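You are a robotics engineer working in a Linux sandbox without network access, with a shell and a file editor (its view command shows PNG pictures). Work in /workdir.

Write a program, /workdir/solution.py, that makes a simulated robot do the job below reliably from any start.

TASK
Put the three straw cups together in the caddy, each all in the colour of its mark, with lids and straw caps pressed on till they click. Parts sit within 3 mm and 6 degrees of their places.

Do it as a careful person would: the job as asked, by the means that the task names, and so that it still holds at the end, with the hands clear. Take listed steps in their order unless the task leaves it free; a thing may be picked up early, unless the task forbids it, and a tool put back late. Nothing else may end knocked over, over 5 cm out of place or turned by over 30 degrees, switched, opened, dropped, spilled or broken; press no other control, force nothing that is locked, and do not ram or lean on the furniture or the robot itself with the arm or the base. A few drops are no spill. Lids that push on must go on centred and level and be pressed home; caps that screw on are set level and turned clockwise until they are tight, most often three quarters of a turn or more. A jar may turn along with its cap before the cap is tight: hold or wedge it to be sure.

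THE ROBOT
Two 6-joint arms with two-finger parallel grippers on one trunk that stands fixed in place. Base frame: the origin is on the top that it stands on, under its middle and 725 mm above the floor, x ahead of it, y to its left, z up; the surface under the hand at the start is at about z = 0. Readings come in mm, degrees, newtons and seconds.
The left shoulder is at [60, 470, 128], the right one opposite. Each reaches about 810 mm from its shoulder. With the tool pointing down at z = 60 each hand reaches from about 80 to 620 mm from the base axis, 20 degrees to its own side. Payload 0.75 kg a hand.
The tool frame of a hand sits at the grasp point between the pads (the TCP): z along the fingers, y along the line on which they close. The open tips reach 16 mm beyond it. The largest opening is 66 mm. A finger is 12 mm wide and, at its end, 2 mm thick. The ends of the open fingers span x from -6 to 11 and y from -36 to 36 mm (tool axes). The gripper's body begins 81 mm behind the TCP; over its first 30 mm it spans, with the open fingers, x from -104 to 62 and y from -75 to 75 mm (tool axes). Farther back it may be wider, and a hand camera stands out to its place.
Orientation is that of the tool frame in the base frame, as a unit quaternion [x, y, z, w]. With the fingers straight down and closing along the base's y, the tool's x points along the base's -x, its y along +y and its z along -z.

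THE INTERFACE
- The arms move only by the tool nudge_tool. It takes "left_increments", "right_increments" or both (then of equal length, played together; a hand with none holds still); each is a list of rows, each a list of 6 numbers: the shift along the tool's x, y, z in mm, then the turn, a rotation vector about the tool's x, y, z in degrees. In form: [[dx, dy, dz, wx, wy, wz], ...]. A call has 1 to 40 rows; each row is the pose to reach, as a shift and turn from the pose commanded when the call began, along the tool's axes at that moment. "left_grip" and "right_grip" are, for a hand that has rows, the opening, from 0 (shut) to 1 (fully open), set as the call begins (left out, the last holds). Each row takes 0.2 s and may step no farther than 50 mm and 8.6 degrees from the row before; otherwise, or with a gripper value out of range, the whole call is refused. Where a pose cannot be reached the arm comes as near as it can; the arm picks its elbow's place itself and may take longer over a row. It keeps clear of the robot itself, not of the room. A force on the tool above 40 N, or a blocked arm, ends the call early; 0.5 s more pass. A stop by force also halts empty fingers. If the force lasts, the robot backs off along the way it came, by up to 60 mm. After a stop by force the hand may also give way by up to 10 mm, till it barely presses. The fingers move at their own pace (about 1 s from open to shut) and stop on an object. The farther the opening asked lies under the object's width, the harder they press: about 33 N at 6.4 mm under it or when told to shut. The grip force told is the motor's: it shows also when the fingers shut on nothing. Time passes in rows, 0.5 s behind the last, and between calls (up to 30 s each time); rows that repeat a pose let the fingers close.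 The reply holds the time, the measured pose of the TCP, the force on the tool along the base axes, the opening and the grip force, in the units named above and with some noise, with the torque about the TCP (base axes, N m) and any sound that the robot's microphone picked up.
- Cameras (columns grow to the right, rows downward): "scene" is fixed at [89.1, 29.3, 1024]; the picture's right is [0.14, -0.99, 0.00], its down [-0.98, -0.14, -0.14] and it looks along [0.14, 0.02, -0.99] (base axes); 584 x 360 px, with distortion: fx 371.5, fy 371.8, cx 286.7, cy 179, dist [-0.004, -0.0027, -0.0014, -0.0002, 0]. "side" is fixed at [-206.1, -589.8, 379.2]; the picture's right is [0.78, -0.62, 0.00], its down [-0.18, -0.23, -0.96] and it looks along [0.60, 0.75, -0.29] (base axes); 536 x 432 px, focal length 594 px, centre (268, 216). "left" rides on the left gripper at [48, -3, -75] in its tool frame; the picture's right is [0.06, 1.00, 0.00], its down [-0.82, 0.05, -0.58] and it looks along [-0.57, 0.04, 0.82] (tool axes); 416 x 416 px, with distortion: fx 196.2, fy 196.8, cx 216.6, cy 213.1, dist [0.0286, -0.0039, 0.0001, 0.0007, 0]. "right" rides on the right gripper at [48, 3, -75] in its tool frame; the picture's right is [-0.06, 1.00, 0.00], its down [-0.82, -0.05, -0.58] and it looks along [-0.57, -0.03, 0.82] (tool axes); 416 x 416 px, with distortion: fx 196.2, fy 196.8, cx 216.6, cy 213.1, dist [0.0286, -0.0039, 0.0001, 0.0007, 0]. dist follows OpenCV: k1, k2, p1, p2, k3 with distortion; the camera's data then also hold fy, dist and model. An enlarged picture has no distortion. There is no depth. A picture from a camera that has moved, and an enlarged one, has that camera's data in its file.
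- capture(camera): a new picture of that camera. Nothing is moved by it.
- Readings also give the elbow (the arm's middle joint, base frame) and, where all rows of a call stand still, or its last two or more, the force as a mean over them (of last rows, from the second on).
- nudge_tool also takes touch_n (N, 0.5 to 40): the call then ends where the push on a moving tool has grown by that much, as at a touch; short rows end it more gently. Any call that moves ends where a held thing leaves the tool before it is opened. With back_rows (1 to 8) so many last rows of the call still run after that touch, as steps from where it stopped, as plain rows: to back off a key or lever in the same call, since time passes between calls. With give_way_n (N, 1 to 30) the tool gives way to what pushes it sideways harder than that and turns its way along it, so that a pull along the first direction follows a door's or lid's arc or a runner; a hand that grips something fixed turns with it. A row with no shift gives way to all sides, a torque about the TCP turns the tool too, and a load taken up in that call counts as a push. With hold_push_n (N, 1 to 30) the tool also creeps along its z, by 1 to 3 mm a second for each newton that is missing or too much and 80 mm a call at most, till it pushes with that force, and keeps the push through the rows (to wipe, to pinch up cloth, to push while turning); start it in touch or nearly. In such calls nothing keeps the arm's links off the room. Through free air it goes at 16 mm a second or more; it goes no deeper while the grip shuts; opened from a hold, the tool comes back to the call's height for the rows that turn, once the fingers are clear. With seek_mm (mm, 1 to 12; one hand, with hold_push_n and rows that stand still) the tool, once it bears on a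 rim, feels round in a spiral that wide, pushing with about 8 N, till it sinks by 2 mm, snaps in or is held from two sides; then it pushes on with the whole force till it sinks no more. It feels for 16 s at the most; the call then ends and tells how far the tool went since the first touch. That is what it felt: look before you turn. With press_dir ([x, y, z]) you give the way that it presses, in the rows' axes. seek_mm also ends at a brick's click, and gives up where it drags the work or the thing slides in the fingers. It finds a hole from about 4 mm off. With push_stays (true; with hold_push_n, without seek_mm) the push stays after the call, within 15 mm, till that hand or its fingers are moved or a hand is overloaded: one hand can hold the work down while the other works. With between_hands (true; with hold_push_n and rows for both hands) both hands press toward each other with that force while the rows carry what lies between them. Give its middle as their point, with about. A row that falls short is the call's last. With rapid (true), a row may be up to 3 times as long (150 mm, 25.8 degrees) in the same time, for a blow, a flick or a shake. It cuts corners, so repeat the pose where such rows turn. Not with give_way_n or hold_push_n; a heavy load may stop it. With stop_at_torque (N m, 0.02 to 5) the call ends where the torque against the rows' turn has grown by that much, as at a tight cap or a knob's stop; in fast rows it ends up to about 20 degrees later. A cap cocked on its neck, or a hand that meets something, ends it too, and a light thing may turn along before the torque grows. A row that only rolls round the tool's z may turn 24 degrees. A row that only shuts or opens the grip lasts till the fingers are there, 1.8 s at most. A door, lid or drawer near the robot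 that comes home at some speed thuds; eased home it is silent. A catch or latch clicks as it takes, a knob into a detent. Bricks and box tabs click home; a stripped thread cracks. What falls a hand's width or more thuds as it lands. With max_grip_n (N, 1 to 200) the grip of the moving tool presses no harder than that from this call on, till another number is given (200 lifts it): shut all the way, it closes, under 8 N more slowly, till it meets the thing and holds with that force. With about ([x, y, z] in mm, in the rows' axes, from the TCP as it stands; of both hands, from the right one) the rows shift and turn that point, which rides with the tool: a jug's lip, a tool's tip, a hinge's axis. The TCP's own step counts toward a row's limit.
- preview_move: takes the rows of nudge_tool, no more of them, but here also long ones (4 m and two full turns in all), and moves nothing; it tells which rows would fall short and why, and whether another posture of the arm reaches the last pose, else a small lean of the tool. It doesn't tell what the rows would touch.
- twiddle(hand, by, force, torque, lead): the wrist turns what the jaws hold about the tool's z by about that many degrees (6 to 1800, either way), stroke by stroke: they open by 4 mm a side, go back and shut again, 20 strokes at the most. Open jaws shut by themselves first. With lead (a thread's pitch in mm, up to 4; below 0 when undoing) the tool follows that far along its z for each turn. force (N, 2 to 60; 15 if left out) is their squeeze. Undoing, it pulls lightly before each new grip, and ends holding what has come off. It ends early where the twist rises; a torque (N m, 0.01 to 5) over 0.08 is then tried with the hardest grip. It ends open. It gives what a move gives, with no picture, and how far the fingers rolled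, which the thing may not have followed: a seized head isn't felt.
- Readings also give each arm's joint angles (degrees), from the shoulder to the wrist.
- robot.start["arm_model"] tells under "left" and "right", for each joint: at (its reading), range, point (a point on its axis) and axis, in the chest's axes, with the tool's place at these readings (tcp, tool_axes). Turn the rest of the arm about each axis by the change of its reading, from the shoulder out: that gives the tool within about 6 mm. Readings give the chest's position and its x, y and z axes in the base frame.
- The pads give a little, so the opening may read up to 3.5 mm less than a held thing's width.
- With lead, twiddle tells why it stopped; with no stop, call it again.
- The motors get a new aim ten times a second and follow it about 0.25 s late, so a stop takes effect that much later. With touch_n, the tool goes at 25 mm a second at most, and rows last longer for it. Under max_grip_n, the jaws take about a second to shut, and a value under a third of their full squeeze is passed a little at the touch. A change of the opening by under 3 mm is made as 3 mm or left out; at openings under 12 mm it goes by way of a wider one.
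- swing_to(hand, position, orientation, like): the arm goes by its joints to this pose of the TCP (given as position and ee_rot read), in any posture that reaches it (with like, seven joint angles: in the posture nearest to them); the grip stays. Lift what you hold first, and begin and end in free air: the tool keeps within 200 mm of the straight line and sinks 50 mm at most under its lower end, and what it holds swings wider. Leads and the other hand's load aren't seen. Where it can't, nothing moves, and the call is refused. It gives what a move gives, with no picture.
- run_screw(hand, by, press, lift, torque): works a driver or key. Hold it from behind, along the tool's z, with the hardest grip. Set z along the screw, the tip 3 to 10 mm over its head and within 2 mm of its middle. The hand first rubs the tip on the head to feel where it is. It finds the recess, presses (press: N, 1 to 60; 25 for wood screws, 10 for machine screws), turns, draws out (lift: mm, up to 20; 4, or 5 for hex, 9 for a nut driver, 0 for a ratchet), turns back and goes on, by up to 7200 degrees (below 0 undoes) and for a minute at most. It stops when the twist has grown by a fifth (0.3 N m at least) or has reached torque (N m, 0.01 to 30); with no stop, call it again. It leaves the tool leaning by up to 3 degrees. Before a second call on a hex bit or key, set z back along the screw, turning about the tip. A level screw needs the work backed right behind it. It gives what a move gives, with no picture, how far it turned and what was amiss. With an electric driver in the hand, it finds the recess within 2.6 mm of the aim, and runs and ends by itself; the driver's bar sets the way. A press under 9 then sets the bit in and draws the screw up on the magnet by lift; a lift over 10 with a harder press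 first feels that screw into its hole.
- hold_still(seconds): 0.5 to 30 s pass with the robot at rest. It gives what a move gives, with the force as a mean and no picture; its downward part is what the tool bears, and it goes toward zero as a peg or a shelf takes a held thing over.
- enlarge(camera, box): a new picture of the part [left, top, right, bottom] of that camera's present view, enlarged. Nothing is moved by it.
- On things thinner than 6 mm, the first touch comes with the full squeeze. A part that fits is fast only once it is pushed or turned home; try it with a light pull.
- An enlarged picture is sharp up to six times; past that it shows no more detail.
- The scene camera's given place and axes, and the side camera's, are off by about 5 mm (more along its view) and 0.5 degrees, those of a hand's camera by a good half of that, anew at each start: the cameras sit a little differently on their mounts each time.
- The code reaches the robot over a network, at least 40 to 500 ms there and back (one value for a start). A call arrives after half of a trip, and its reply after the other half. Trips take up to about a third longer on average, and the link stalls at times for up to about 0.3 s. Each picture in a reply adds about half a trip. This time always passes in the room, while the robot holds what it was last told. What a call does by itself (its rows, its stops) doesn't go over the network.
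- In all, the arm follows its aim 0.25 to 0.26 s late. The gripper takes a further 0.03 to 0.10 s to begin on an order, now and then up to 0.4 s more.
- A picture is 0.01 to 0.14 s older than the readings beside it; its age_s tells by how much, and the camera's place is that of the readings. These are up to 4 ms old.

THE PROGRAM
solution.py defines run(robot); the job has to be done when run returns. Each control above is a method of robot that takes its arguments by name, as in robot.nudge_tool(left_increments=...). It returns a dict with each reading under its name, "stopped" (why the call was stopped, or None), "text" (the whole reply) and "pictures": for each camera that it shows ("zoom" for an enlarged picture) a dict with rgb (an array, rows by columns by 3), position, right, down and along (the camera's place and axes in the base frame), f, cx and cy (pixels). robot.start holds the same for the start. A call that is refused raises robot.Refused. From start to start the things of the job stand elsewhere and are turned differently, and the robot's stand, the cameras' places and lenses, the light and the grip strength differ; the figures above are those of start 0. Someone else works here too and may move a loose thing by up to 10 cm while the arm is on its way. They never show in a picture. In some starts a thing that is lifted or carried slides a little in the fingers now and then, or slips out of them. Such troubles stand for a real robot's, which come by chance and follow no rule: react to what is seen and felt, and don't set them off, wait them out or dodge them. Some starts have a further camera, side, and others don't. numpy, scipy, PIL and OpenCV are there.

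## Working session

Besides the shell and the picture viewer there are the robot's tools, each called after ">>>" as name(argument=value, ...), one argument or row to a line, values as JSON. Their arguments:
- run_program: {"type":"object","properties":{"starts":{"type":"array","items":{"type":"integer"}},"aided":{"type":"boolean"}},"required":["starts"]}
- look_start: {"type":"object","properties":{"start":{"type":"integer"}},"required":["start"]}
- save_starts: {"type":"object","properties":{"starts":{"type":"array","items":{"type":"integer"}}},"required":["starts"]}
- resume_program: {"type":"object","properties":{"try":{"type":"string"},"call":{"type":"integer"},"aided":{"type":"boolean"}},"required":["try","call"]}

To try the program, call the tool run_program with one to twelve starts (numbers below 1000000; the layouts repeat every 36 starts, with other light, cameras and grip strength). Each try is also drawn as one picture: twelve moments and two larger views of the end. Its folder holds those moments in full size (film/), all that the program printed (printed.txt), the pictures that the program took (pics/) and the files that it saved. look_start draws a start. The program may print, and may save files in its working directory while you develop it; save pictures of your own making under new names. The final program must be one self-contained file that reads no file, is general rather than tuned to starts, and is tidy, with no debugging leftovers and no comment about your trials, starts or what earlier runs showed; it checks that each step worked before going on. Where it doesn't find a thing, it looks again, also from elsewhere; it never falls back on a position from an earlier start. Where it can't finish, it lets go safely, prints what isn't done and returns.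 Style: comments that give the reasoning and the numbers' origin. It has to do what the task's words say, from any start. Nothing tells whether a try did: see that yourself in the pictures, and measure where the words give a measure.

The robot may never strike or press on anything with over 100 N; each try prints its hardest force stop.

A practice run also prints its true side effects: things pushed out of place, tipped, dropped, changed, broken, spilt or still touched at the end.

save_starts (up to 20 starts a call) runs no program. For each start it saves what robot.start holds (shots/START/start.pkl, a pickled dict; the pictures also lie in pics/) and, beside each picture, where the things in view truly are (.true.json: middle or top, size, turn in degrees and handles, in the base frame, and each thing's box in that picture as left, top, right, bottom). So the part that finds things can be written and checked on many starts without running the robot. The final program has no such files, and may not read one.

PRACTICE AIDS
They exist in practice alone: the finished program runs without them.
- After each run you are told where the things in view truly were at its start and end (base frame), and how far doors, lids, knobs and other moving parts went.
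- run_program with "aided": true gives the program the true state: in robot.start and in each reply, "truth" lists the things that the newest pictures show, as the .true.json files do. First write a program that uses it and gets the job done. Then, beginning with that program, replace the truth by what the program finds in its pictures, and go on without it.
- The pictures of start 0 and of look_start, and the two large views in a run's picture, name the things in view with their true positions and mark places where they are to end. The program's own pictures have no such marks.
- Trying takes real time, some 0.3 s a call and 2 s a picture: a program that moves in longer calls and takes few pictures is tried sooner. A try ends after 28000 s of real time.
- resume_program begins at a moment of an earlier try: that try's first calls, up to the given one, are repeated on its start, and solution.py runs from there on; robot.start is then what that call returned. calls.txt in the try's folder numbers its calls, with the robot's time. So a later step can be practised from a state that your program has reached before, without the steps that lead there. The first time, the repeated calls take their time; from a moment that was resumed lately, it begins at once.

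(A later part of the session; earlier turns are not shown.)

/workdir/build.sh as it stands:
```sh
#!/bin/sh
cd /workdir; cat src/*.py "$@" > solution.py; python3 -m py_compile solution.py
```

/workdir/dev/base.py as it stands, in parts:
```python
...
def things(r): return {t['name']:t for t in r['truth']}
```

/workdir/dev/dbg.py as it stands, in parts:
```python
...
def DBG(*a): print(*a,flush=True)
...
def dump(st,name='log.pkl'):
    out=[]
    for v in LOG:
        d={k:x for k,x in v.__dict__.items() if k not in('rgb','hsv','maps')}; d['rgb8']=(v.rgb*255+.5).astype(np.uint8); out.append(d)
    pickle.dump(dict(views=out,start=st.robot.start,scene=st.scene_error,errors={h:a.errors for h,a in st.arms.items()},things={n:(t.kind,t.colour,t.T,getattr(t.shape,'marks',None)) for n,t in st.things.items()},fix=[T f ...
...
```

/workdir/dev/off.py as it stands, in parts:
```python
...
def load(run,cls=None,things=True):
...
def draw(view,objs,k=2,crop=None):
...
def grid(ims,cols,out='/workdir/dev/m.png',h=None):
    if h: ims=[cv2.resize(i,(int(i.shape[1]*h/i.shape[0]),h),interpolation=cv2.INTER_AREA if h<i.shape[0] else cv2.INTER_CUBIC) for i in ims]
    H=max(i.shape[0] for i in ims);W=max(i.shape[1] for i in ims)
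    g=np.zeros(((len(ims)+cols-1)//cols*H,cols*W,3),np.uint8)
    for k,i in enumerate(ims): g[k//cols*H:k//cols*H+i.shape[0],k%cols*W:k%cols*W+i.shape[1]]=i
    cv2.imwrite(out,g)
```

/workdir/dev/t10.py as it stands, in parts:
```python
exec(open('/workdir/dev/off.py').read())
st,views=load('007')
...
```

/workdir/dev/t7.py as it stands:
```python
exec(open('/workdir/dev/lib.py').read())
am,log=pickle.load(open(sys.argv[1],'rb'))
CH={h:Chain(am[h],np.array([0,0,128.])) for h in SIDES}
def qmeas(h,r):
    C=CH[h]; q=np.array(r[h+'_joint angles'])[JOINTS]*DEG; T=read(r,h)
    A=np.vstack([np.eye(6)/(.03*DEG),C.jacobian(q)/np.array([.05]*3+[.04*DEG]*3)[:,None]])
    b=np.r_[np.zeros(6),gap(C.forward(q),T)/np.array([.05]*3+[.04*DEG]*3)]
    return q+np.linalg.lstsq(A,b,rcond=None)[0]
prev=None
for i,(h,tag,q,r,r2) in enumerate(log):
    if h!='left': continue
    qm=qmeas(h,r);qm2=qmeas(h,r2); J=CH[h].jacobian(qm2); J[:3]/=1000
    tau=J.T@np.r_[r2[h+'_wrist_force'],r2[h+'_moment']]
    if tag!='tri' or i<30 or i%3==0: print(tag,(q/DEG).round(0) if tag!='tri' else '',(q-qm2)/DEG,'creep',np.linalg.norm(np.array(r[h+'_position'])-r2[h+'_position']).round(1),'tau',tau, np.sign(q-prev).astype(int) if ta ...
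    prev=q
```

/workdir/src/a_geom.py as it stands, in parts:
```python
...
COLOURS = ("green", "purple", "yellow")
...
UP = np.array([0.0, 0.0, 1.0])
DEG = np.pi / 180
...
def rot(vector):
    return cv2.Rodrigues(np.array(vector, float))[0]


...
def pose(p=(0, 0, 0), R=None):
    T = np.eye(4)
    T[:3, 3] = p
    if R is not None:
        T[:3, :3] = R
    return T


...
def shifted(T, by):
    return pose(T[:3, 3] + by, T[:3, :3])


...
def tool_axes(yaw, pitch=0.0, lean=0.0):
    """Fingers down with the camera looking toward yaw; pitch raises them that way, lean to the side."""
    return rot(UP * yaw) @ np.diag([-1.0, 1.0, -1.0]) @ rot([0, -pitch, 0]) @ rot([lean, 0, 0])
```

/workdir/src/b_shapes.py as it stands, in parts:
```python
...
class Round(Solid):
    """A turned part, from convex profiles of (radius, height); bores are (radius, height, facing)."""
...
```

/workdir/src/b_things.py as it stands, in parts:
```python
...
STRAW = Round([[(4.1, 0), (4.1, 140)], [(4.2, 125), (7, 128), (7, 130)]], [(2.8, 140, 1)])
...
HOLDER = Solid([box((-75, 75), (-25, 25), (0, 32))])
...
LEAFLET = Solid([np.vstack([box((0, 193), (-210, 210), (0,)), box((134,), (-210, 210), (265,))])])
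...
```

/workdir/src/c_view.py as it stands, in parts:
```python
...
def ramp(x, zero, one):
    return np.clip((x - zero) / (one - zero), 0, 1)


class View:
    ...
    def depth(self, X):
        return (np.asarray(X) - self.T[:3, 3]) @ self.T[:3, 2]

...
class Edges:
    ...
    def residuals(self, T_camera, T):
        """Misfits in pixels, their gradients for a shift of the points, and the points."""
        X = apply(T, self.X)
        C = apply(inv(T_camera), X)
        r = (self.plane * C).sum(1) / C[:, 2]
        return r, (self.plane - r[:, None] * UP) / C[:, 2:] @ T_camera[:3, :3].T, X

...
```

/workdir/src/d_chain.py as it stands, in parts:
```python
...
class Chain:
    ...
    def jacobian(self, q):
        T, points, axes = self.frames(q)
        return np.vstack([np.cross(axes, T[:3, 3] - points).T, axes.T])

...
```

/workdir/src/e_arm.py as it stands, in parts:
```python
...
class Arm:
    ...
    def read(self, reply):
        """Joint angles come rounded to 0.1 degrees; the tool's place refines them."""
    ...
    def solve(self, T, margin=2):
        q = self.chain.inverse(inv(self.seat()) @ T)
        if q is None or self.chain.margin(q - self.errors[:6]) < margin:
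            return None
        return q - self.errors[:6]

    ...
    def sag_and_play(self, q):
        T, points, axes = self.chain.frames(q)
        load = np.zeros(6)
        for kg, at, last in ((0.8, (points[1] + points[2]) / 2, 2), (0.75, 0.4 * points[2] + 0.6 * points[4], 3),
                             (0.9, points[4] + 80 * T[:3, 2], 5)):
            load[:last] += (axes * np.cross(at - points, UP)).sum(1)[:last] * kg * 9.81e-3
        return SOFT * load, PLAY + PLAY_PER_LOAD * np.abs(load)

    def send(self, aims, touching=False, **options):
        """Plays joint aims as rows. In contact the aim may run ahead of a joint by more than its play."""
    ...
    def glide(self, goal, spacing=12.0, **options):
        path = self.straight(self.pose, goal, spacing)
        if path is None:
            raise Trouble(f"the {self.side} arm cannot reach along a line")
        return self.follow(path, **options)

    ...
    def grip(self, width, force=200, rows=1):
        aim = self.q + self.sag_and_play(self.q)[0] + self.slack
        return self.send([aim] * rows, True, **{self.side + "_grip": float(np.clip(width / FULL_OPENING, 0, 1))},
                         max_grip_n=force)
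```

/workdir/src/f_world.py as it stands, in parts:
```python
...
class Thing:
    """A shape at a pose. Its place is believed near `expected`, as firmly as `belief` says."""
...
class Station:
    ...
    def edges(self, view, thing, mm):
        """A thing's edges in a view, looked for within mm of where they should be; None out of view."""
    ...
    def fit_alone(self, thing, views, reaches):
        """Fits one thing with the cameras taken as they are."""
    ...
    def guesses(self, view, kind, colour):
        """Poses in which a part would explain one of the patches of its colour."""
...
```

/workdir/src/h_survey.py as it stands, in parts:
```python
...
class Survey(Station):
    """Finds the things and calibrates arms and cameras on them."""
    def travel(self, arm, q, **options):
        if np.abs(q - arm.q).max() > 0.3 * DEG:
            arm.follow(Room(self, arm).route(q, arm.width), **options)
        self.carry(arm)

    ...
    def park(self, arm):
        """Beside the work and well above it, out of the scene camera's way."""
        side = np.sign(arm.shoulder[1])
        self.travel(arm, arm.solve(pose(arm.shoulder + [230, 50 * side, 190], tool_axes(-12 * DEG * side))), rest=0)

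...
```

View /workdir/dev/m.png

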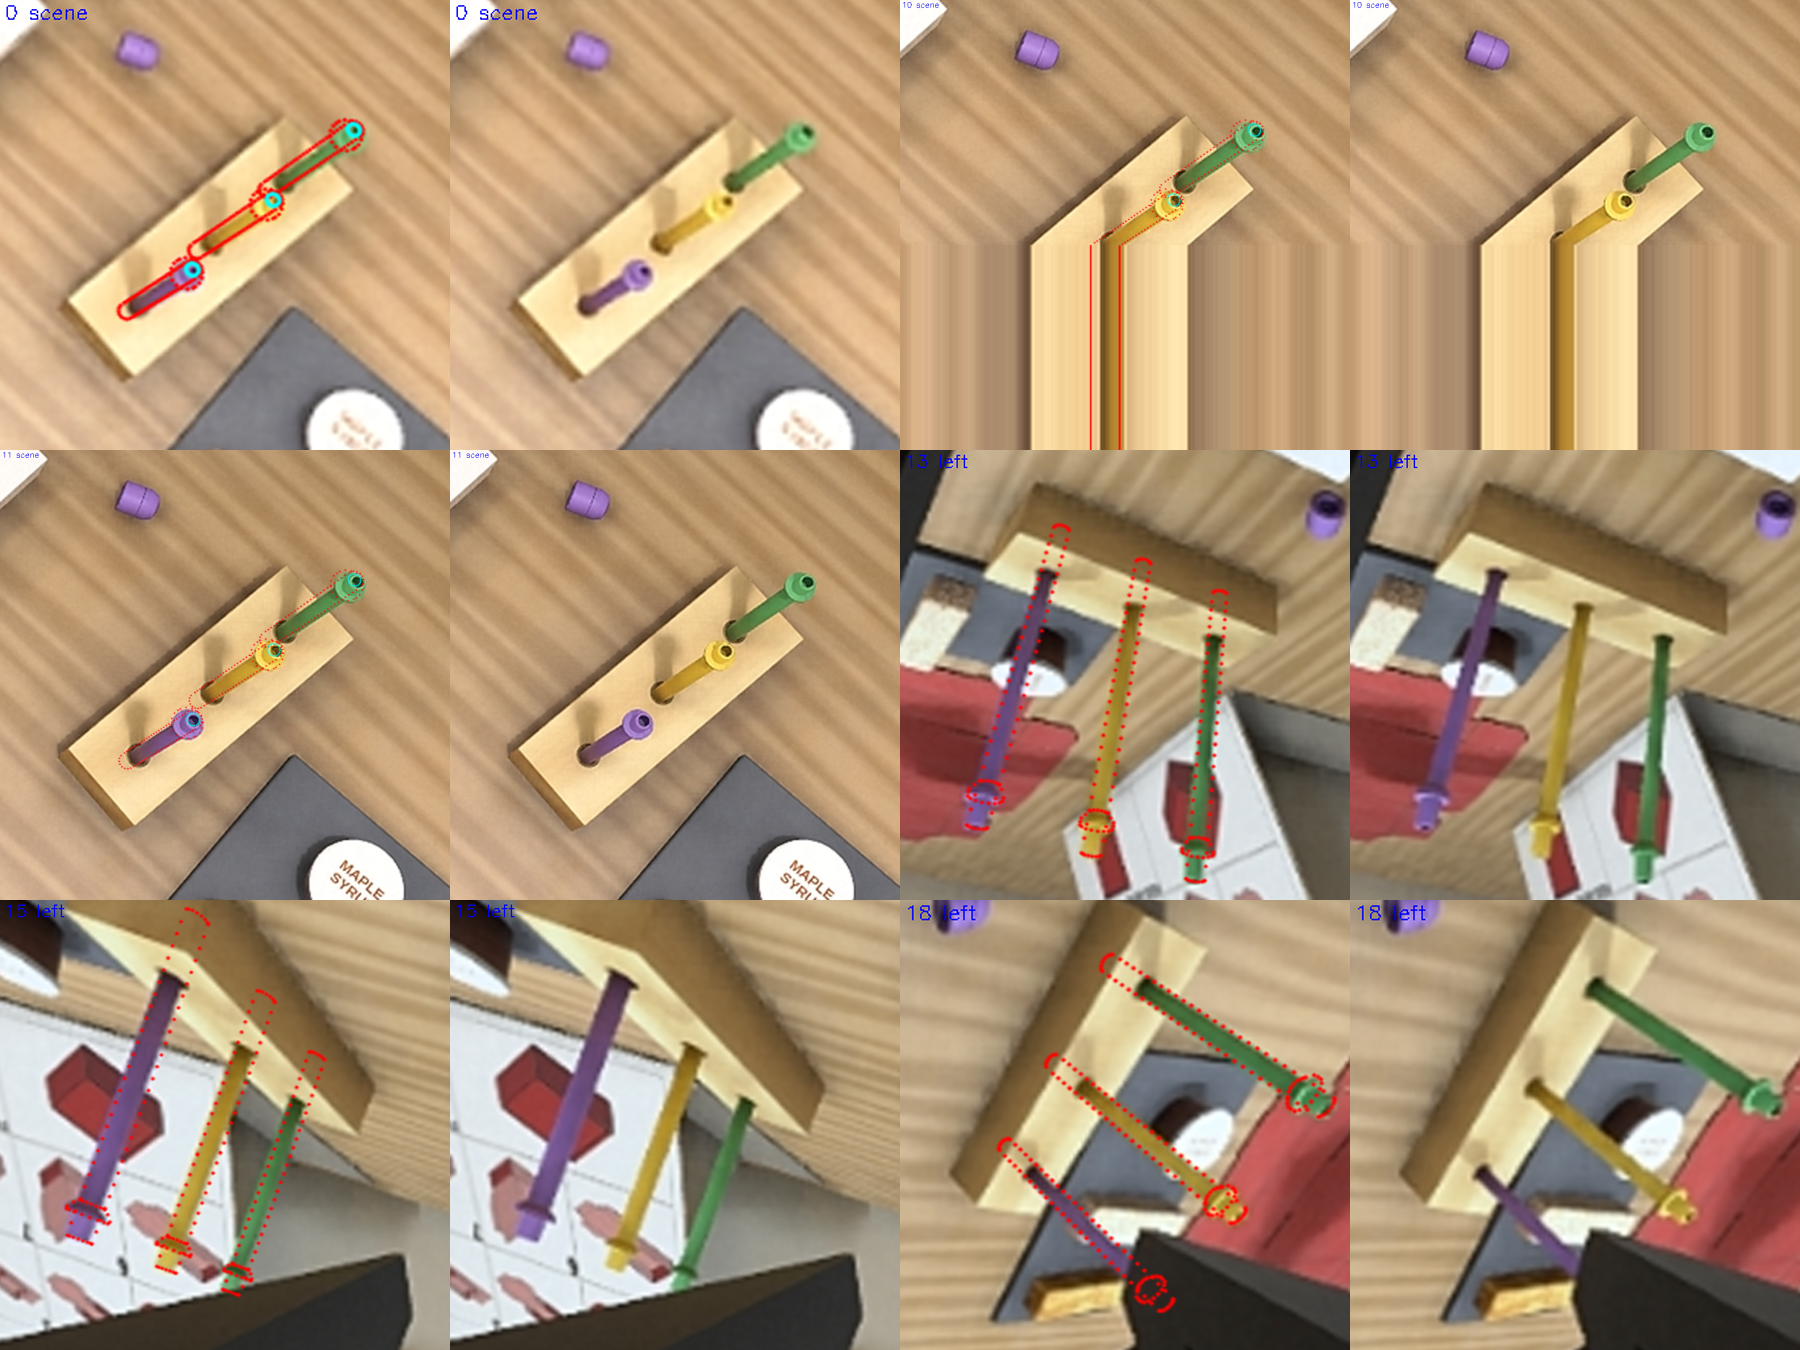

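```bash
cd /workdir && python3 - <<'EOF'
import json,glob,collections
S=collections.defaultdict(collections.Counter)
for f in glob.glob('shots/*/pics/000_*.true.json'):
    for t in json.load(open(f))['things']:
        S[t['name']][tuple(t['size'])+tuple(t.get('foot_top_z',()))]+=1
for k,v in sorted(S.items()): print(k,dict(v.most_common(4)))
EOF
cat > dev/t11.py <<'EOF'
exec(open('/workdir/dev/off.py').read())
st,views=load('007')
V=[v for v in views if v.camera!='right']
P={'green':[448,-189],'purple':[349,-175],'yellow':[398,-182]}
st.things['holder']=Thing('holder',None,HOLDER,pose([398,-185,0],rot(UP*-8*DEG)))
for r in (3.2,3.4,3.6,3.8,4.1):
  sh=Round([[(r, 0), (r, 140)], [(4.2, 125), (7, 128), (7, 130)]], [(2.8, 140, 1)])
  out=[]
  for c,p in P.items():
    t=Thing('straw',c,sh,pose([p[0],p[1]-3,5]))
    st.fit_alone(t,V,(4,2,1))
    E=[e for e in (st.edges(v,t,1.5) for v in V) if e and len(e.X)]
    res=np.concatenate([ (e.residuals(e.view.T,t.T)[0]*e.view.depth(t.middle)/e.view.f[0])[e.X[:,2]<120] for e in E])
    out+=[t.match,np.median(res),np.arccos(t.T[2,2])/DEG]
  print(r,np.array(out))
EOF
python3 dev/t11.py
```

```text
3.2 [ 0.78 -0.81  0.38  0.62 -0.85  0.55  0.71 -1.03  0.61]
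3.4 [ 0.84 -0.6   0.18  0.67 -0.69  0.37  0.76 -0.74  0.43]
3.6 [ 0.83 -0.38  0.16  0.73 -0.39  0.17  0.77 -0.47  0.3 ]
3.8 [ 0.81 -0.18  0.18  0.71 -0.2   0.17  0.78 -0.23  0.18]
4.1 [0.83 0.14 0.23 0.69 0.14 0.23 0.79 0.09 0.19]Traceback (most recent call last):
  File "<stdin>", line 5, in <module>
KeyError: 'size'
```

```bash
cd /workdir && python3 - <<'EOF'
import json,glob,collections
S=collections.defaultdict(collections.Counter)
for f in glob.glob('shots/*/pics/000_*.true.json'):
    for t in json.load(open(f))['things']:
        S[t['name']][tuple(t.get('size',()))+tuple(t.get('foot_top_z',()))]+=1
for k,v in sorted(S.items()): print(k,dict(v.most_common(3)))
EOF
cat > dev/t11.py <<'EOF'
exec(open('/workdir/dev/off.py').read())
st,views=load('007')
del st.things['yellow straw']
tiles=[v for v in views[1:] if v.camera=='scene']
for c in COLOURS:
  for v in tiles:
    for T in st.guesses(v,'straw',c):
        p=st.fit_alone(Thing('straw',c,STRAW,T),[v],(6,3,1.5))
        print(c,v.number,T[:3,3],p.T[:3,3],round(p.match,2),p.seen)
EOF
python3 dev/t11.py
```

```text
cup caddy {(250.0, 98.0, 32.0, 0.0, 32.0): 144}
golden toast stick {(94.0, 27.0, 20.0, 8.0, 28.0): 24}
green beaker {(60.0, 58.0, 88.0, 0.0, 88.0): 144}
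green beaker lid {(60.0, 60.0, 21.0, 0.0, 21.0): 144}
green straw {(14.0, 14.0, 140.0, 5.0, 145.0): 144}
green straw cap {(17.0, 17.0, 20.0, 0.0, 17.0): 144}
purple beaker {(60.0, 58.0, 88.0, 0.0, 88.0): 144}
purple beaker lid {(60.0, 60.0, 21.0, 0.0, 21.0): 144}
purple straw {(14.0, 14.0, 140.0, 5.0, 145.0): 144}
purple straw cap {(17.0, 17.0, 20.0, 0.0, 17.0): 144}
red pizza box front wall {(): 4}
red pizza box left front ear {(): 4}
red pizza box wall top {(): 4}
serving slate {(120.0, 200.0, 8.0, 0.0, 8.0): 12}
straw cup leaflet {(420.0, 193.0, 265.0, 0.0, 265.0): 52}
straw holder {(150.0, 50.0, 32.0, 0.0, 32.0): 128}
sugared toast stick {(94.0, 27.0, 20.0, 8.0, 28.0): 116}
syrup tub {(46.0, 46.0, 28.0, 8.0, 36.0): 88}
yellow beaker {(60.0, 58.0, 88.0, 0.0, 88.0): 144}
yellow beaker lid {(60.0, 60.0, 21.0, 0.0, 21.0): 144}
yellow straw {(14.0, 14.0, 140.0, 5.0, 145.0): 144}
yellow straw cap {(17.0, 17.0, 20.0, 0.0, 17.0): 144}
green 3 [225.64 152.14   5.  ] [225.64 152.14   5.  ] 0.0 0.0
green 5 [534.56 253.45   5.  ] [535.23 250.37   5.  ] 0.21 20.662066876888275
green 5 [620.95 141.69   5.  ] [619.65 139.99   5.  ] 0.2 19.925555007823277
green 5 [478.39 294.01   5.  ] [478.71 293.67   5.  ] 0.16 16.599322446621954
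green 5 [604.34 138.46   5.  ] [603.89 140.43   5.  ] 0.15 14.871020495891571
green 5 [520.54 201.54   5.  ] [518.07 202.12   5.  ] 0.21 21.581916242837906
green 5 [625.33  32.64   5.  ] [624.47  31.5    5.  ] 0.26 27.0461294837296
green 5 [486.08  58.95   5.  ] [490.7   57.34   5.  ] 0.14 14.0
green 5 [459.85  52.02   5.  ] [459.49  54.34   5.  ] 0.11 11.0
green 5 [343.69 152.63   5.  ] [343.87 150.94   5.  ] 0.15 15.91693452000618
green 6 [485.84  58.94   5.  ] [490.81  57.07   5.  ] 0.14 14.0
green 6 [459.66  52.     5.  ] [459.3   53.78   5.  ] 0.11 11.0
green 6 [343.47 152.43   5.  ] [343.61 151.18   5.  ] 0.17 17.810434937477112
green 6 [226.4 -12.4   5. ] [226.4 -12.4   5. ] 0.0 0.0
green 7 [225.84 152.12   5.  ] [225.84 152.12   5.  ] 0.0 0.0
green 7 [ 163.04 -109.5     5.  ] [ 165.31 -107.73    5.  ] 0.09 3.0594952404499054
green 8 [204.68 -32.26   5.  ] [204.87 -32.69   5.  ] 0.02 0.6065138918347657
green 8 [ 162.77 -109.48    5.  ] [ 165.66 -108.16    5.  ] 0.1 3.6801921725273132
green 9 [620.91 141.82   5.  ] [619.46 140.63   5.  ] 0.2 19.99783104658127
green 9 [604.43 138.91   5.  ] [603.83 141.31   5.  ] 0.22 15.922547534108162
green 9 [625.35  32.8    5.  ] [624.6  31.9   5. ] 0.25 26.0
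green 9 [488.19  54.64   5.  ] [487.54  50.28   5.  ] 0.24 12.0
green 10 [488.09  54.74   5.  ] [486.91  53.64   5.  ] 0.23 11.0
green 10 [ 447.57 -193.51    5.  ] [ 446.92 -193.57    5.  ] 0.64 67.0
green 11 [ 447.76 -193.66    5.  ] [ 447.46 -193.63    5.  ] 0.64 67.0
purple 2 [325.88 259.16   5.  ] [325.88 259.16   5.  ] 0.0 0.0
purple 2 [183.64  74.11   5.  ] [183.64  74.11   5.  ] 0.0 0.0
purple 5 [588.41 205.9    5.  ] [593.84 208.16   5.  ] 0.07 4.480837404727936
purple 5 [573.52 211.47   5.  ] [572.54 213.11   5.  ] 0.05 4.947747826576233
purple 5 [615.97 112.11   5.  ] [615.88 109.59   5.  ] 0.18 18.778830260038376
purple 5 [473.87 267.16   5.  ] [475.75 266.84   5.  ] 0.14 14.198569312691689
purple 5 [598.77 109.05   5.  ] [599.   113.34   5.  ] 0.11 11.375674843788147
purple 5 [572.48 108.22   5.  ] [571.12 108.77   5.  ] 0.09 8.84991455078125
purple 5 [514.45 161.56   5.  ] [512.25 163.36   5.  ] 0.24 24.558820992708206
purple 5 [459.05 155.28   5.  ] [457.98 156.23   5.  ] 0.16 13.909370183944702
purple 5 [591.92  -1.56   5.  ] [590.76  -3.2    5.  ] 0.05 4.136250019073486
purple 5 [566.21   4.43   5.  ] [564.06   4.49   5.  ] 0.08 8.545635998249054
purple 5 [485.69  16.24   5.  ] [489.07  18.18   5.  ] 0.12 12.279482662677765
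purple 5 [459.31  10.39   5.  ] [459.5   10.64   5.  ] 0.1 10.0
purple 5 [337.12  78.96   5.  ] [336.42  77.7    5.  ] 0.3 17.329283237457275
purple 6 [325.86 259.2    5.  ] [325.86 259.2    5.  ] 0.0 0.0
purple 6 [485.46  16.22   5.  ] [489.07  17.19   5.  ] 0.12 11.81041294336319
purple 6 [459.01  10.3    5.  ] [459.45  10.57   5.  ] 0.1 10.0
purple 6 [336.88  78.69   5.  ] [337.16  76.21   5.  ] 0.16 16.710255682468414
purple 6 [415.27 -96.07   5.  ] [418.98 -91.05   5.  ] 0.04 3.38798451423645
purple 6 [183.59  74.07   5.  ] [183.59  74.07   5.  ] 0.0 0.0
purple 7 [415.21 -96.03   5.  ] [419.55 -92.52   5.  ] 0.03 2.421679633669555
purple 7 [ 347.77 -178.43    5.  ] [ 348.03 -178.66    5.  ] 0.5 49.535119004547596
purple 8 [ 342.45 -180.35    5.  ] [ 341.59 -176.9     5.  ] 0.16 9.72207422554493
purple 9 [615.99 112.42   5.  ] [616.09 109.71   5.  ] 0.19 19.12885572016239
purple 9 [599.22 109.18   5.  ] [599.42 113.24   5.  ] 0.1 10.0920296497643
purple 9 [572.67 108.27   5.  ] [571.37 108.65   5.  ] 0.1 8.541021883487701
purple 9 [619.9    4.07   5.  ] [620.17   1.14   5.  ] 0.26 26.804105810821056
purple 9 [591.81  -1.32   5.  ] [593.29   0.79   5.  ] 0.12 12.805316776037216
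purple 9 [566.15   4.57   5.  ] [565.58   6.91   5.  ] 0.08 8.238591313362122
purple 9 [485.78  16.41   5.  ] [489.5   18.36   5.  ] 0.11 11.697599411010742
purple 9 [459.28  10.59   5.  ] [459.52  10.52   5.  ] 0.11 10.0
purple 10 [485.56  16.43   5.  ] [488.43  19.7    5.  ] 0.13 12.899856686592102
purple 10 [459.13  10.59   5.  ] [459.38  10.61   5.  ] 0.11 10.0
purple 10 [415.21 -95.95   5.  ] [419.21 -91.19   5.  ] 0.03 2.548239290714264
purple 11 [415.44 -96.01   5.  ] [414.69 -94.37   5.  ] 0.0 0.3389691486954689
purple 11 [ 347.81 -178.44    5.  ] [ 348.01 -178.5     5.  ] 0.51 51.29956132173538
purple 12 [ 342.31 -180.44    5.  ] [ 341.08 -176.81    5.  ] 0.15 8.97685713879764
yellow 1 [161.06 301.55   5.  ] [161.37 306.55   5.  ] 0.14 5.478583991527557
yellow 2 [237.4  179.39   5.  ] [234.6  175.78   5.  ] 0.07 7.0
yellow 5 [603.73 186.77   5.  ] [600.4  189.75   5.  ] 0.12 9.881947636604309
yellow 5 [569.47 183.4    5.  ] [567.83 185.58   5.  ] 0.09 9.616990422364324
yellow 5 [470.33 242.21   5.  ] [472.39 240.47   5.  ] 0.16 16.305371418595314
yellow 5 [611.18  83.06   5.  ] [611.4   81.06   5.  ] 0.21 21.26437316648662
yellow 5 [594.59  80.83   5.  ] [592.83  86.63   5.  ] 0.13 13.427414299920201
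yellow 5 [568.34  80.38   5.  ] [569.08  78.93   5.  ] 0.09 9.37308972608298
yellow 5 [508.82 122.29   5.  ] [506.42 122.54   5.  ] 0.21 21.16259452700615
yellow 5 [573.85 -22.23   5.  ] [568.97 -24.62   5.  ] 0.11 9.605584740638733
yellow 5 [562.16 -22.76   5.  ] [561.78 -24.16   5.  ] 0.07 6.963580250740051
yellow 5 [485.71 -26.52   5.  ] [490.02 -27.58   5.  ] 0.1 10.399223148822784
yellow 5 [459.01 -30.77   5.  ] [457.64 -30.18   5.  ] 0.09 6.633237808942795
yellow 6 [459.89 110.01   5.  ] [457.1  112.82   5.  ] 0.05 2.822903200984001
yellow 6 [573.88 -22.15   5.  ] [578.01 -23.25   5.  ] 0.05 2.8992408215999603
yellow 6 [561.9  -22.74   5.  ] [562.33 -24.02   5.  ] 0.1 10.492945313453674
yellow 6 [485.36 -26.59   5.  ] [489.59 -31.52   5.  ] 0.1 10.083043336868286
yellow 6 [458.8  -30.64   5.  ] [458.42 -30.8    5.  ] 0.07 6.9193360060453415
yellow 6 [237.57 178.65   5.  ] [234.32 175.67   5.  ] 0.07 7.0
yellow 6 [330.91   4.12   5.  ] [330.1    2.48   5.  ] 0.13 13.0
yellow 6 [ 374.48 -179.35    5.  ] [ 370.51 -179.65    5.  ] 0.13 3.0
yellow 7 [331.22   4.47   5.  ] [329.86   2.42   5.  ] 0.12 12.0
yellow 7 [ 370.29 -157.82    5.  ] [ 369.   -160.57    5.  ] 0.15 14.879353046417236
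yellow 7 [ 374.9  -179.16    5.  ] [ 371.77 -176.57    5.  ] 0.06 5.386726349592209
yellow 7 [ 357.71 -192.47    5.  ] [ 353.81 -191.57    5.  ] 0.11 9.181127365678549
yellow 7 [86.65 91.57  5.  ] [81.27 86.76  5.  ] 0.21 6.561890244483948
yellow 7 [236.42 -95.58   5.  ] [245.46 -95.41   5.  ] 0.03 1.5951038347557187
yellow 7 [ 288.91 -244.86    5.  ] [ 287.3 -247.5    5. ] 0.07 5.652360811829567
yellow 8 [86.66 91.78  5.  ] [82.64 90.08  5.  ] 0.25 9.330679476261139
yellow 8 [ 352.46 -193.97    5.  ] [ 350.08 -201.79    5.  ] 0.33 23.399936109781265
yellow 8 [236.42 -95.6    5.  ] [242.51 -97.57   5.  ] 0.0 0.10865611582994461
yellow 8 [ 289.23 -244.9     5.  ] [ 288.3  -247.47    5.  ] 0.06 5.12639946071431
yellow 8 [ 228.64 -294.16    5.  ] [ 235.8  -292.66    5.  ] 0.23 19.523413762450218
yellow 9 [611.23  83.36   5.  ] [611.68  81.2    5.  ] 0.19 19.167698949575424
yellow 9 [594.66  81.17   5.  ] [593.33  86.51   5.  ] 0.12 12.333787126466632
yellow 9 [568.51  80.73   5.  ] [566.84  80.39   5.  ] 0.09 9.437743723392487
yellow 9 [615.65 -24.29   5.  ] [616.09 -28.89   5.  ] 0.29 30.172503776848316
yellow 9 [590.28 -25.69   5.  ] [593.99 -25.79   5.  ] 0.11 11.604495391249657
yellow 9 [562.34 -22.42   5.  ] [562.27 -23.67   5.  ] 0.08 8.321373254060745
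yellow 9 [485.6  -26.33   5.  ] [489.91 -29.46   5.  ] 0.12 12.023043543100357
yellow 9 [458.96 -30.56   5.  ] [457.81 -28.44   5.  ] 0.1 7.893074028193951
yellow 10 [586.99 -30.34   5.  ] [586.33 -33.67   5.  ] 0.09 7.3166404366493225
yellow 10 [562.18 -22.57   5.  ] [562.01 -23.09   5.  ] 0.07 7.210380382835865
yellow 10 [485.52 -26.46   5.  ] [489.54 -30.16   5.  ] 0.1 10.376607030630112
yellow 10 [458.82 -30.58   5.  ] [458.23 -29.92   5.  ] 0.08 8.741384044289589
yellow 10 [ 444.07 -186.5     5.  ] [ 439.1  -184.24    5.  ] 0.14 14.55784797668457
yellow 11 [ 443.8  -193.12    5.  ] [ 445.47 -193.31    5.  ] 0.57 59.142593026161194
yellow 12 [ 353.83 -195.03    5.  ] [ 347.21 -201.4     5.  ] 0.34 25.320264518260956
yellow 12 [ 290.37 -249.02    5.  ] [ 289.1  -249.64    5.  ] 0.12 12.200137995183468
yellow 12 [ 281.32 -288.25    5.  ] [ 284.57 -282.95    5.  ] 0.13 13.463316887617111
yellow 12 [ 287.89 -298.09    5.  ] [ 290.59 -293.66    5.  ] 0.13 13.068220153450966
yellow 12 [ 230.19 -314.32    5.  ] [ 230.22 -312.07    5.  ] 0.15 14.932065695524216
yellow 12 [ 279.69 -314.31    5.  ] [ 275.92 -315.15    5.  ] 0.09 9.179628759622574
```

```bash
cd /workdir && cat > dev/t12.py <<'EOF'
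exec(open('/workdir/dev/off.py').read())
st,views=load('007')
ims=[]
for v in [views[0],views[5],views[13],views[16],views[22]]:
    paper=ramp(v.hsv[..., 1], v.wood[1] - 0.1, v.wood[1] - 0.18) * ramp(v.hsv[..., 2], 0.25, 0.4)* ramp(v.hsv[..., 1], 0.02, 0.05)
    L=pose([573-96.5,152,0])
    ims+=[draw(v,[(LEAFLET,L,None)],1),cv2.cvtColor((paper*255).astype(np.uint8),cv2.COLOR_GRAY2BGR),cv2.cvtColor((np.clip(v.hsv[...,1]*2,0,1)*255).astype(np.uint8),cv2.COLOR_GRAY2BGR)]
    print(v.wood)
grid(ims,3)
EOF
python3 dev/t12.py
```

```text
(np.float32(31.174706), np.float32(0.387657))
(np.float32(31.174706), np.float32(0.387657))
(np.float32(36.55442), np.float32(0.33713794))
(np.float32(36.611084), np.float32(0.34618697))
(np.float32(32.743004), np.float32(0.3935436))
```

View /workdir/dev/m.png

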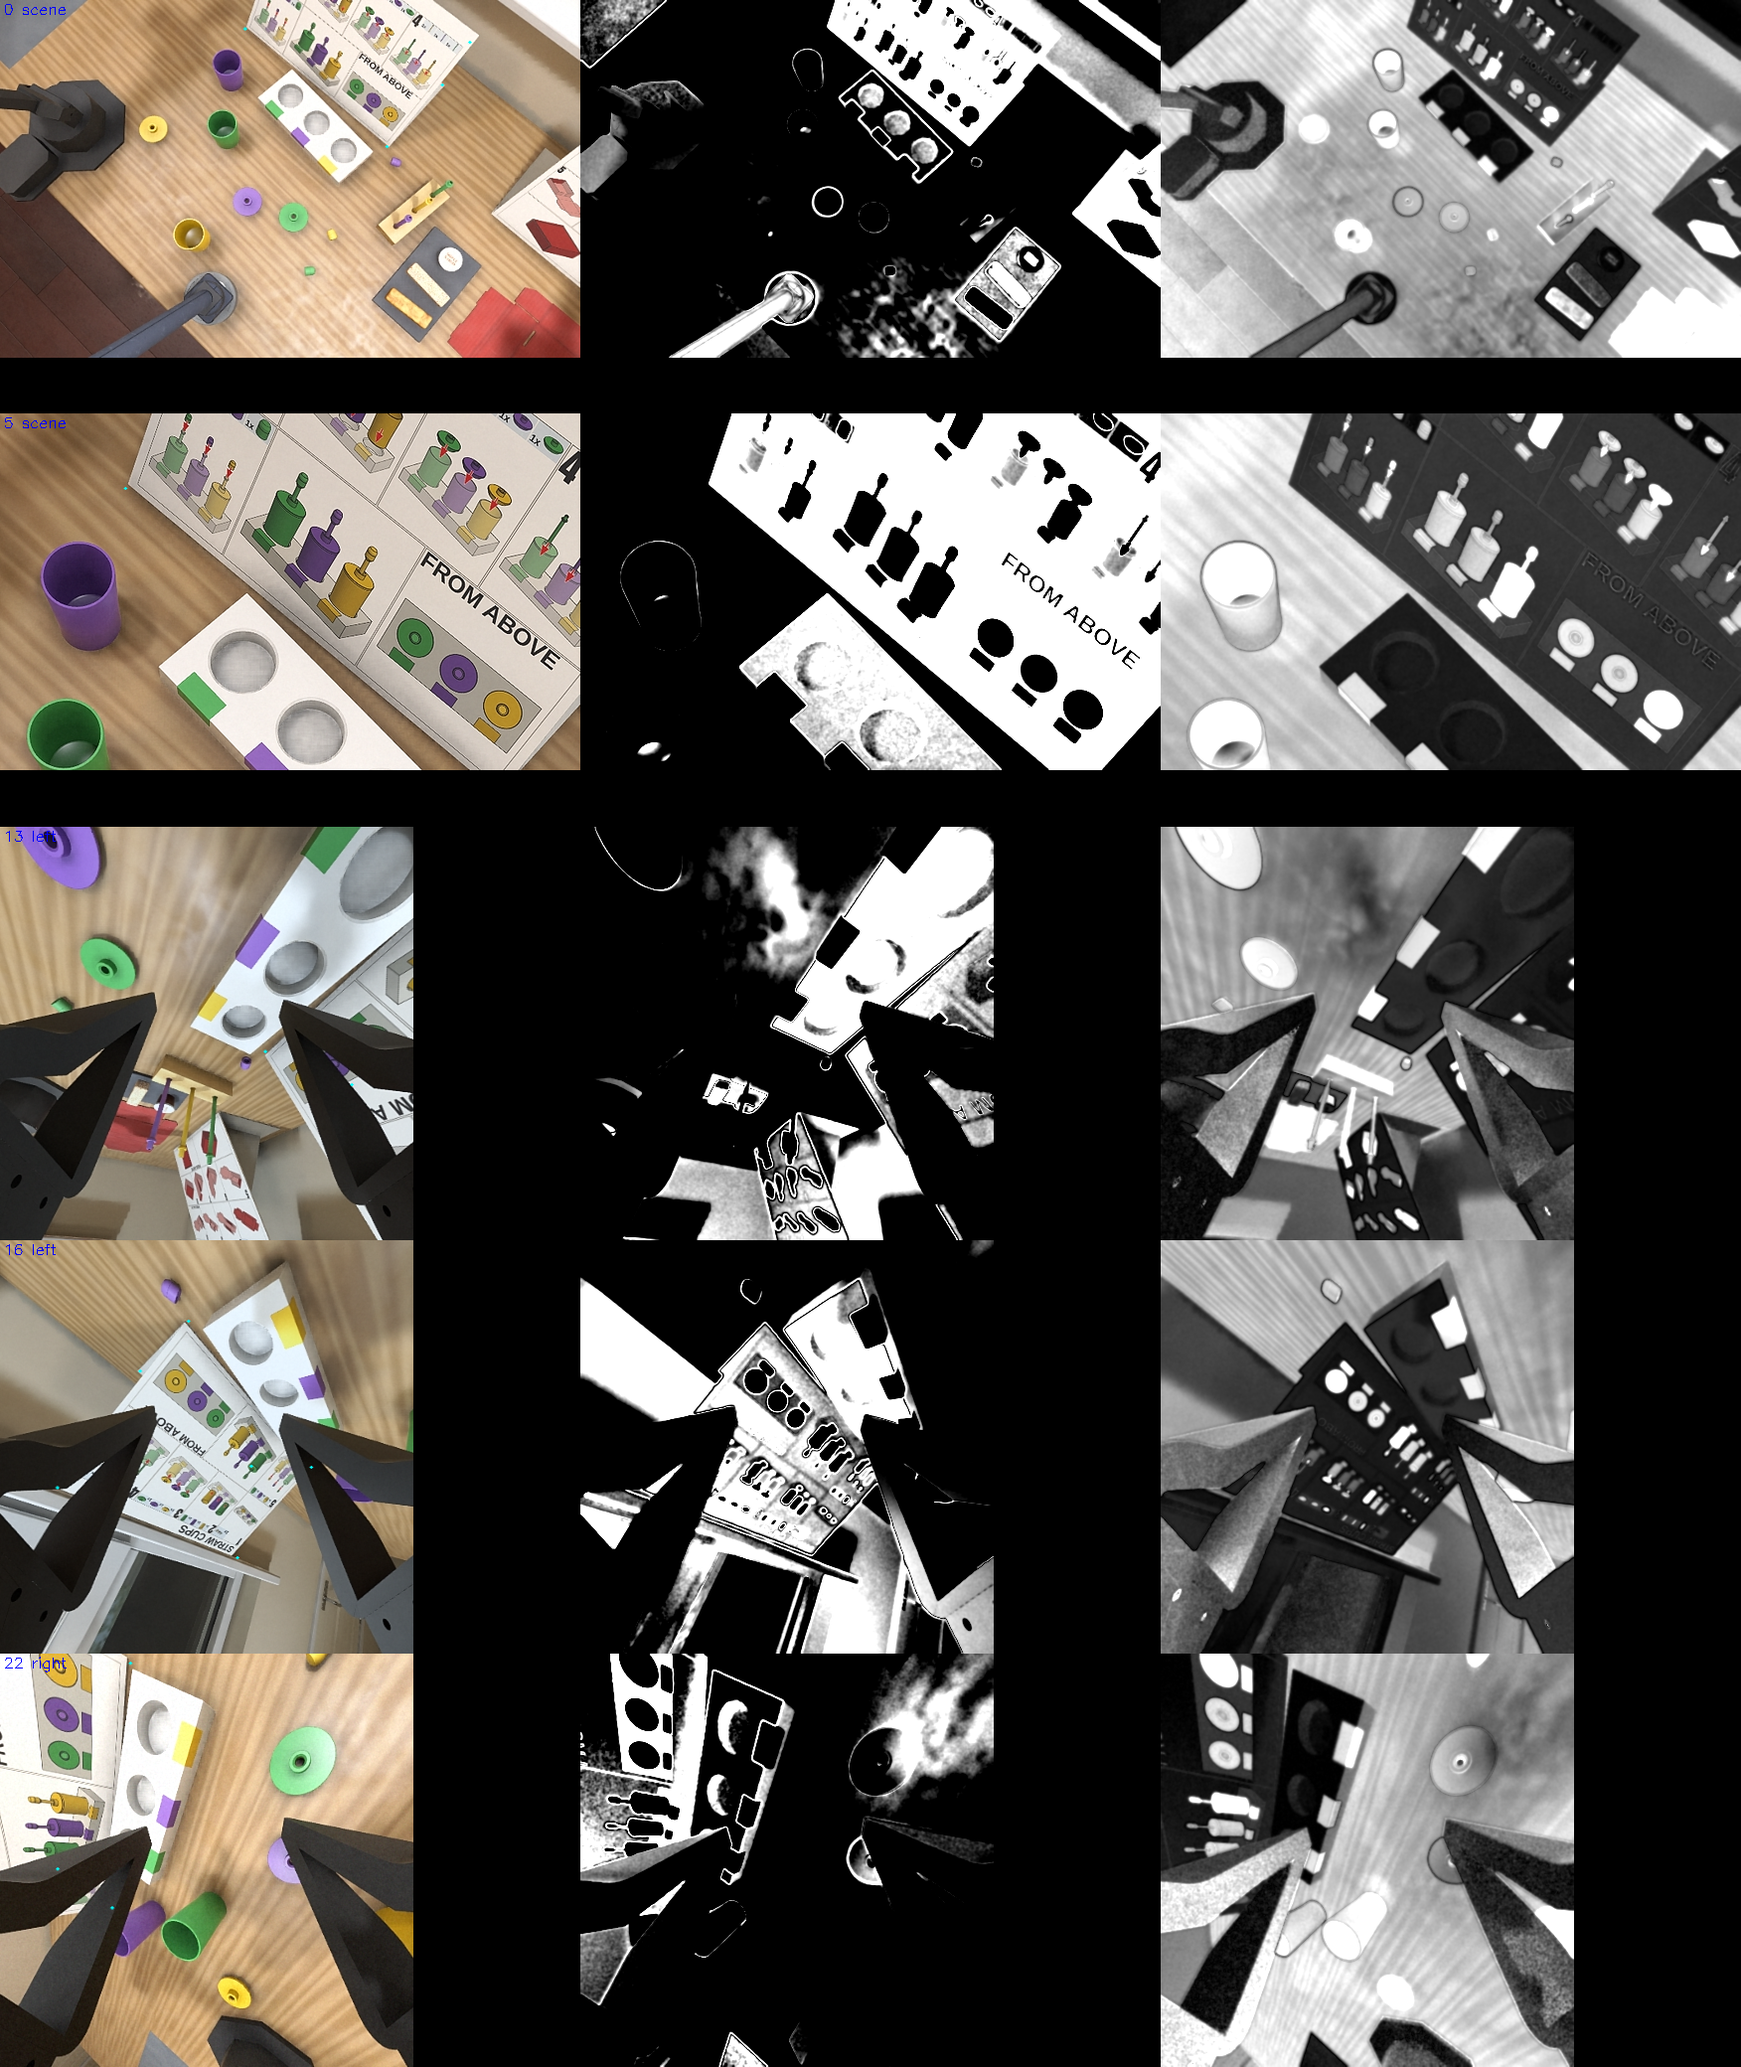

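```bash
cd /workdir && cat dev/e3.py dev/base.py dev/t8.py; ls runs/006_start0; head -c 1200 runs/006_start0/calls.txt
```

```text
import pickle
def run(robot):
    st=robot.start; log=[]
    rng=np.random.default_rng(0)
    rd=lambda st,h: pose(st[h+'_position'],Rotation.from_quat(st[h+'_ee_rot']).as_matrix())
    CH={h:Chain(st['arm_model'][h],np.array([0,0,128.])) for h in SIDES}
    cmd={h:rd(st,h) for h in SIDES}
    def goq(h,q,tag,hold=0):
        C=CH[h]; q0=C.inverse(cmd[h]); T1=C.forward(q); d=gap(cmd[h],T1)
        n=int(np.ceil(max(np.linalg.norm(d[:3])/30,np.abs(q-q0).sum()/DEG/8,1)))
        Ts=[C.forward(q0+(q-q0)*(i+1)/n) for i in range(n)]
        for k in range(0,n,40):
            rows=[]
            for T in Ts[k:k+40]:
                D=inv(cmd[h])@T; rows.append(np.r_[D[:3,3],rotvec(D[:3,:3])/DEG].tolist())
            r=robot.nudge_tool(**{h+'_increments':rows}); cmd[h]=T
        if r['stopped']: print(r['stopped'])
        r2=robot.hold_still(seconds=1.0) if hold else r
        log.append((h,tag,q,{k:v for k,v in r.items() if k.startswith(h)},{k:v for k,v in r2.items() if k.startswith(h)}))
    for h,sg in(('right',-1),('left',1)): goq(h,CH[h].inverse(pose([300,sg*520,330],tool_axes(0))),'park')
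    for h,sg in(('left',1),('right',-1)):
        for T in (pose([300,sg*50,220],tool_axes(0)),pose([370,sg*50,230],tool_axes(0,80*DEG))):
            q=CH[h].inverse(T); goq(h,q,'go',1)
            # all joints at once, triangular
            amp=np.array([.15,.15,.2,.25,.25,.25])*DEG
            for k in [1]*8+[-1]*12+[1]*6:
                q=q+k*amp; goq(h,q,'tri',k==-1)
        for k in range(14):
            T=pose([rng.uniform(200,380),sg*rng.uniform(-80,300),rng.uniform(200,280)],tool_axes(rng.uniform(-50,50)*DEG,rng.uniform(0,40)*DEG))
            q=CH[h].inverse(T)
            if q is not None and CH[h].margin(q)>5: goq(h,q,'rand',1)
        goq(h,CH[h].inverse(pose([300,sg*520,330],tool_axes(0))),'park')
    pickle.dump((st['arm_model'],log),open('log.pkl','wb'))
import numpy as np, cv2, pickle
from scipy.spatial.transform import Rotation as Rot
np.set_printoptions(precision=2,suppress=True,linewidth=200)
def rv(v): return Rot.from_rotvec(v).as_matrix()
def logr(R): return Rot.from_matrix(R).as_rotvec()
def down(yaw=0,tilt=0,lean=0):
    return rv([0,0,np.radians(yaw)])@np.diag([-1.,1,-1])@rv([0,np.radians(tilt),0])@rv([np.radians(lean),0,0])
class Bot:
    def __init__(s,robot):
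        s.r=robot; s.st=dict(robot.start); s.log=[]
    def upd(s,r):
        if 'left_position' in r: s.st=r
        return r
    def pose(s,h): return np.array(s.st[h+'_position']),Rot.from_quat(s.st[h+'_ee_rot']).as_matrix()
    def step(s,h,dp,dr,n=None,speed=30,**kw):
        p,R=s.pose(h)
        d=np.r_[R.T@dp,np.degrees(R.T@dr)]
        if n is None: n=int(min(40,max(1,np.ceil(max(np.linalg.norm(d[:3])/speed,np.linalg.norm(d[3:])/7)))))
        rows=[(d*(i+1)/n).tolist() for i in range(n)]
        if 'grip' in kw: kw[h+'_grip']=kw.pop('grip')
        rows+=[rows[-1]]*kw.pop('hold',0)
        return s.upd(s.r.nudge_tool(**{h+'_increments':rows},**kw))
    def go(s,h,p1,R1,it=1,**kw):
        for i in range(it):
            p,R=s.pose(h)
            r=s.step(h,np.array(p1)-p,logr(R1@R.T),**kw)
            if r['stopped']: print('STOP',r['stopped'])
        p,R=s.pose(h)
        return np.array(p1)-p,np.degrees(logr(R1@R.T))
    def pic(s,cam,box=None,tag=None):
        r=s.r.capture(camera=cam) if box is None else s.r.enlarge(camera=cam,box=[int(b) for b in box])
        P=r['pictures'][cam if box is None else 'zoom']
        s.log.append(dict(tag=tag,cam=cam,box=box,pic=P,st={k:v for k,v in s.st.items() if k not in('pictures','text','arm_model')},truth=r.get('truth')))
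        return P
    def zoom_at(s,cam,P,pt,size,tag=None):
        d=np.array(pt)-P['position']; z=d@P['along']
        u=P['cx']+P['f']*d@P['right']/z; v=P['cy']+P['f']*d@P['down']/z
        H,W=P['rgb'].shape[:2]
        w=max(size*P['f']/z,min(H,W)/6)/2
        u=np.clip(u,w,W-w);v=np.clip(v,w,H-w)
        return s.pic(cam,[u-w,v-w,u+w,v+w],tag)
    def save(s):
        pickle.dump(dict(log=s.log,start=s.r.start),open('log.pkl','wb'))
def things(r): return {t['name']:t for t in r['truth']}
src=open('/workdir/dev/t7.py').read(); exec(src[:src.index('prev=None')])
from scipy.optimize import least_squares
st=pickle.load(open('/workdir/shots/0/start.pkl','rb'))
def grav(C,q):
    T,P,A=C.frames(q)
    ms=[(0.8,(P[1]+P[2])/2,1),(0.75,P[2]*.4+P[4]*.6,2),(0.9,P[4]+T[:3,2]*80,4)]
    return np.array([sum(np.dot(A[j],np.cross(c-P[j],-UP*9.81*m))/1000 for m,c,l in ms if l>=j) for j in range(6)])
for h in SIDES:
    C=CH[h]; Lg=[x for x in log if x[0]==h]; QM=np.array([qmeas(h,x[4]) for x in Lg]); G=np.array([grav(C,q) for q in QM]); m0=read(st,h)
    def res(p,pr=False):
        real0=moved(m0,np.r_[p[:3],p[3:6]*DEG]); qp=C.inverse(m0); out=[]
        for x,qm,g in zip(Lg,QM,G):
            qc=C.inverse(real0@inv(m0)@C.forward(x[2]))
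            f=(p[6:12]+p[12:18]*np.abs(g))*DEG; c=qc+p[18:24]*g*DEG
            qp=np.clip(qp,c-f,c+f); out.append((qp-qm)/DEG); qp=qm
        out=np.array(out)
        return out if pr else np.r_[out.ravel(),p*0.02]
    r=least_squares(res,np.r_[np.zeros(6),.1,.4,.3,.1,.2,.1,np.zeros(12)],loss='soft_l1',f_scale=.2,max_nfev=30)
    print(h,r.x.reshape(-1,6),'rms',res(r.x,True).std(0),'grav',np.abs(G).mean(0)); o=res(r.x,True)
    print(o[[0,1,28,-3,-2,-1]]); print('tri rms',o[2:28].std(0),o[29:55].std(0), np.diff(o[2:28],axis=0).std(0))
calls.txt
film
film.png
log.pkl
pics
printed.txt
solution.py
1 5.7 s nudge_tool
2 11.0 s nudge_tool
3 17.7 s nudge_tool
4 19.4 s hold_still
5 20.4 s nudge_tool
6 21.3 s nudge_tool
7 22.2 s nudge_tool
8 23.1 s nudge_tool
9 24.1 s nudge_tool
10 25.0 s nudge_tool
11 26.0 s nudge_tool
12 26.9 s nudge_tool
13 27.8 s nudge_tool
14 29.5 s hold_still
15 30.4 s nudge_tool
16 32.1 s hold_still
17 33.1 s nudge_tool
18 34.8 s hold_still
19 35.7 s nudge_tool
20 37.4 s hold_still
21 38.3 s nudge_tool
22 40.0 s hold_still
23 40.9 s nudge_tool
24 42.6 s hold_still
25 43.5 s nudge_tool
26 45.2 s hold_still
27 46.1 s nudge_tool
28 47.8 s hold_still
29 48.7 s nudge_tool
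30 50.4 s hold_still
31 51.4 s nudge_tool
32 53.0 s hold_still
33 54.0 s nudge_tool
34 55.6 s hold_still
35 56.6 s nudge_tool
36 58.3 s hold_still
37 59.2 s nudge_tool
38 60.1 s nudge_tool
39 61.1 s nudge_tool
40 62.0 s nudge_tool
41 62.9 s nudge_tool
42 63.9 s nudge_tool
43 70.4 s nudge_tool
44 72.1 s hold_still
45 73.0 s nudge_tool
46 74.0 s nudge_tool
47 74.9 s nudge_tool
48 75.8 s nudge_tool
49 76.7 s nudge_tool
50 77.6 s nudge_tool
51 78.6 s nudge_tool
52 79.5 s nudge_tool
53 80.4 s nudge_tool
54 82.1 s hold_still
55 83.0 s nudge_tool
56 84.8 s hold_still
57 85.7 s nudge_tool
58 87.4 s hol
```

```bash
cd /workdir && cat > dev/e5.py <<'EOF'
def run(robot):
    st=Survey(robot); log=[]
    for a in st.arms.values():
        a.glide(shifted(a.pose,UP*50),30,rest=0); st.park(a)
    arm=st.arms['left']
    arm.grip(0)
    for pitch,yaw,p in ((0,-40,[300,60]),(50,-90,[295,40]),(25,-10,[310,60])):
        R=tool_axes(yaw*DEG,pitch*DEG)
        st.travel(arm,arm.solve(pose([*p,200],R)))
        arm.glide(pose([*p,50],R))
        z=50
        for z in (40,30,22,16,12,8,4,0,-4,-8,-12,-8,-4,0,6,12):
            q=arm.solve(pose([*p,z],R)); aim=q+arm.sag_and_play(q)[0]
            r=arm.send([aim]*3,True)
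            f=np.array(r['left_wrist_force']); m=np.array(r['left_moment'])
            log.append((pitch,aim,arm.q.copy(),arm.sag_and_play(arm.q)[0],f,m,arm.chain.jacobian(arm.q)))
            DBG(pitch,z,arm.pose[:3,3],f,m,(aim-arm.q)/DEG,r['stopped'])
            if r['stopped']: break
            if f[2]>27 and z<0: pass
        arm.glide(pose([*p,200],R))
    DBG(r['text'],list(r))
    pickle.dump(log,open('log.pkl','wb'))
EOF
./build.sh dev/dbg.py dev/e5.py
```

```text
(no output)
```

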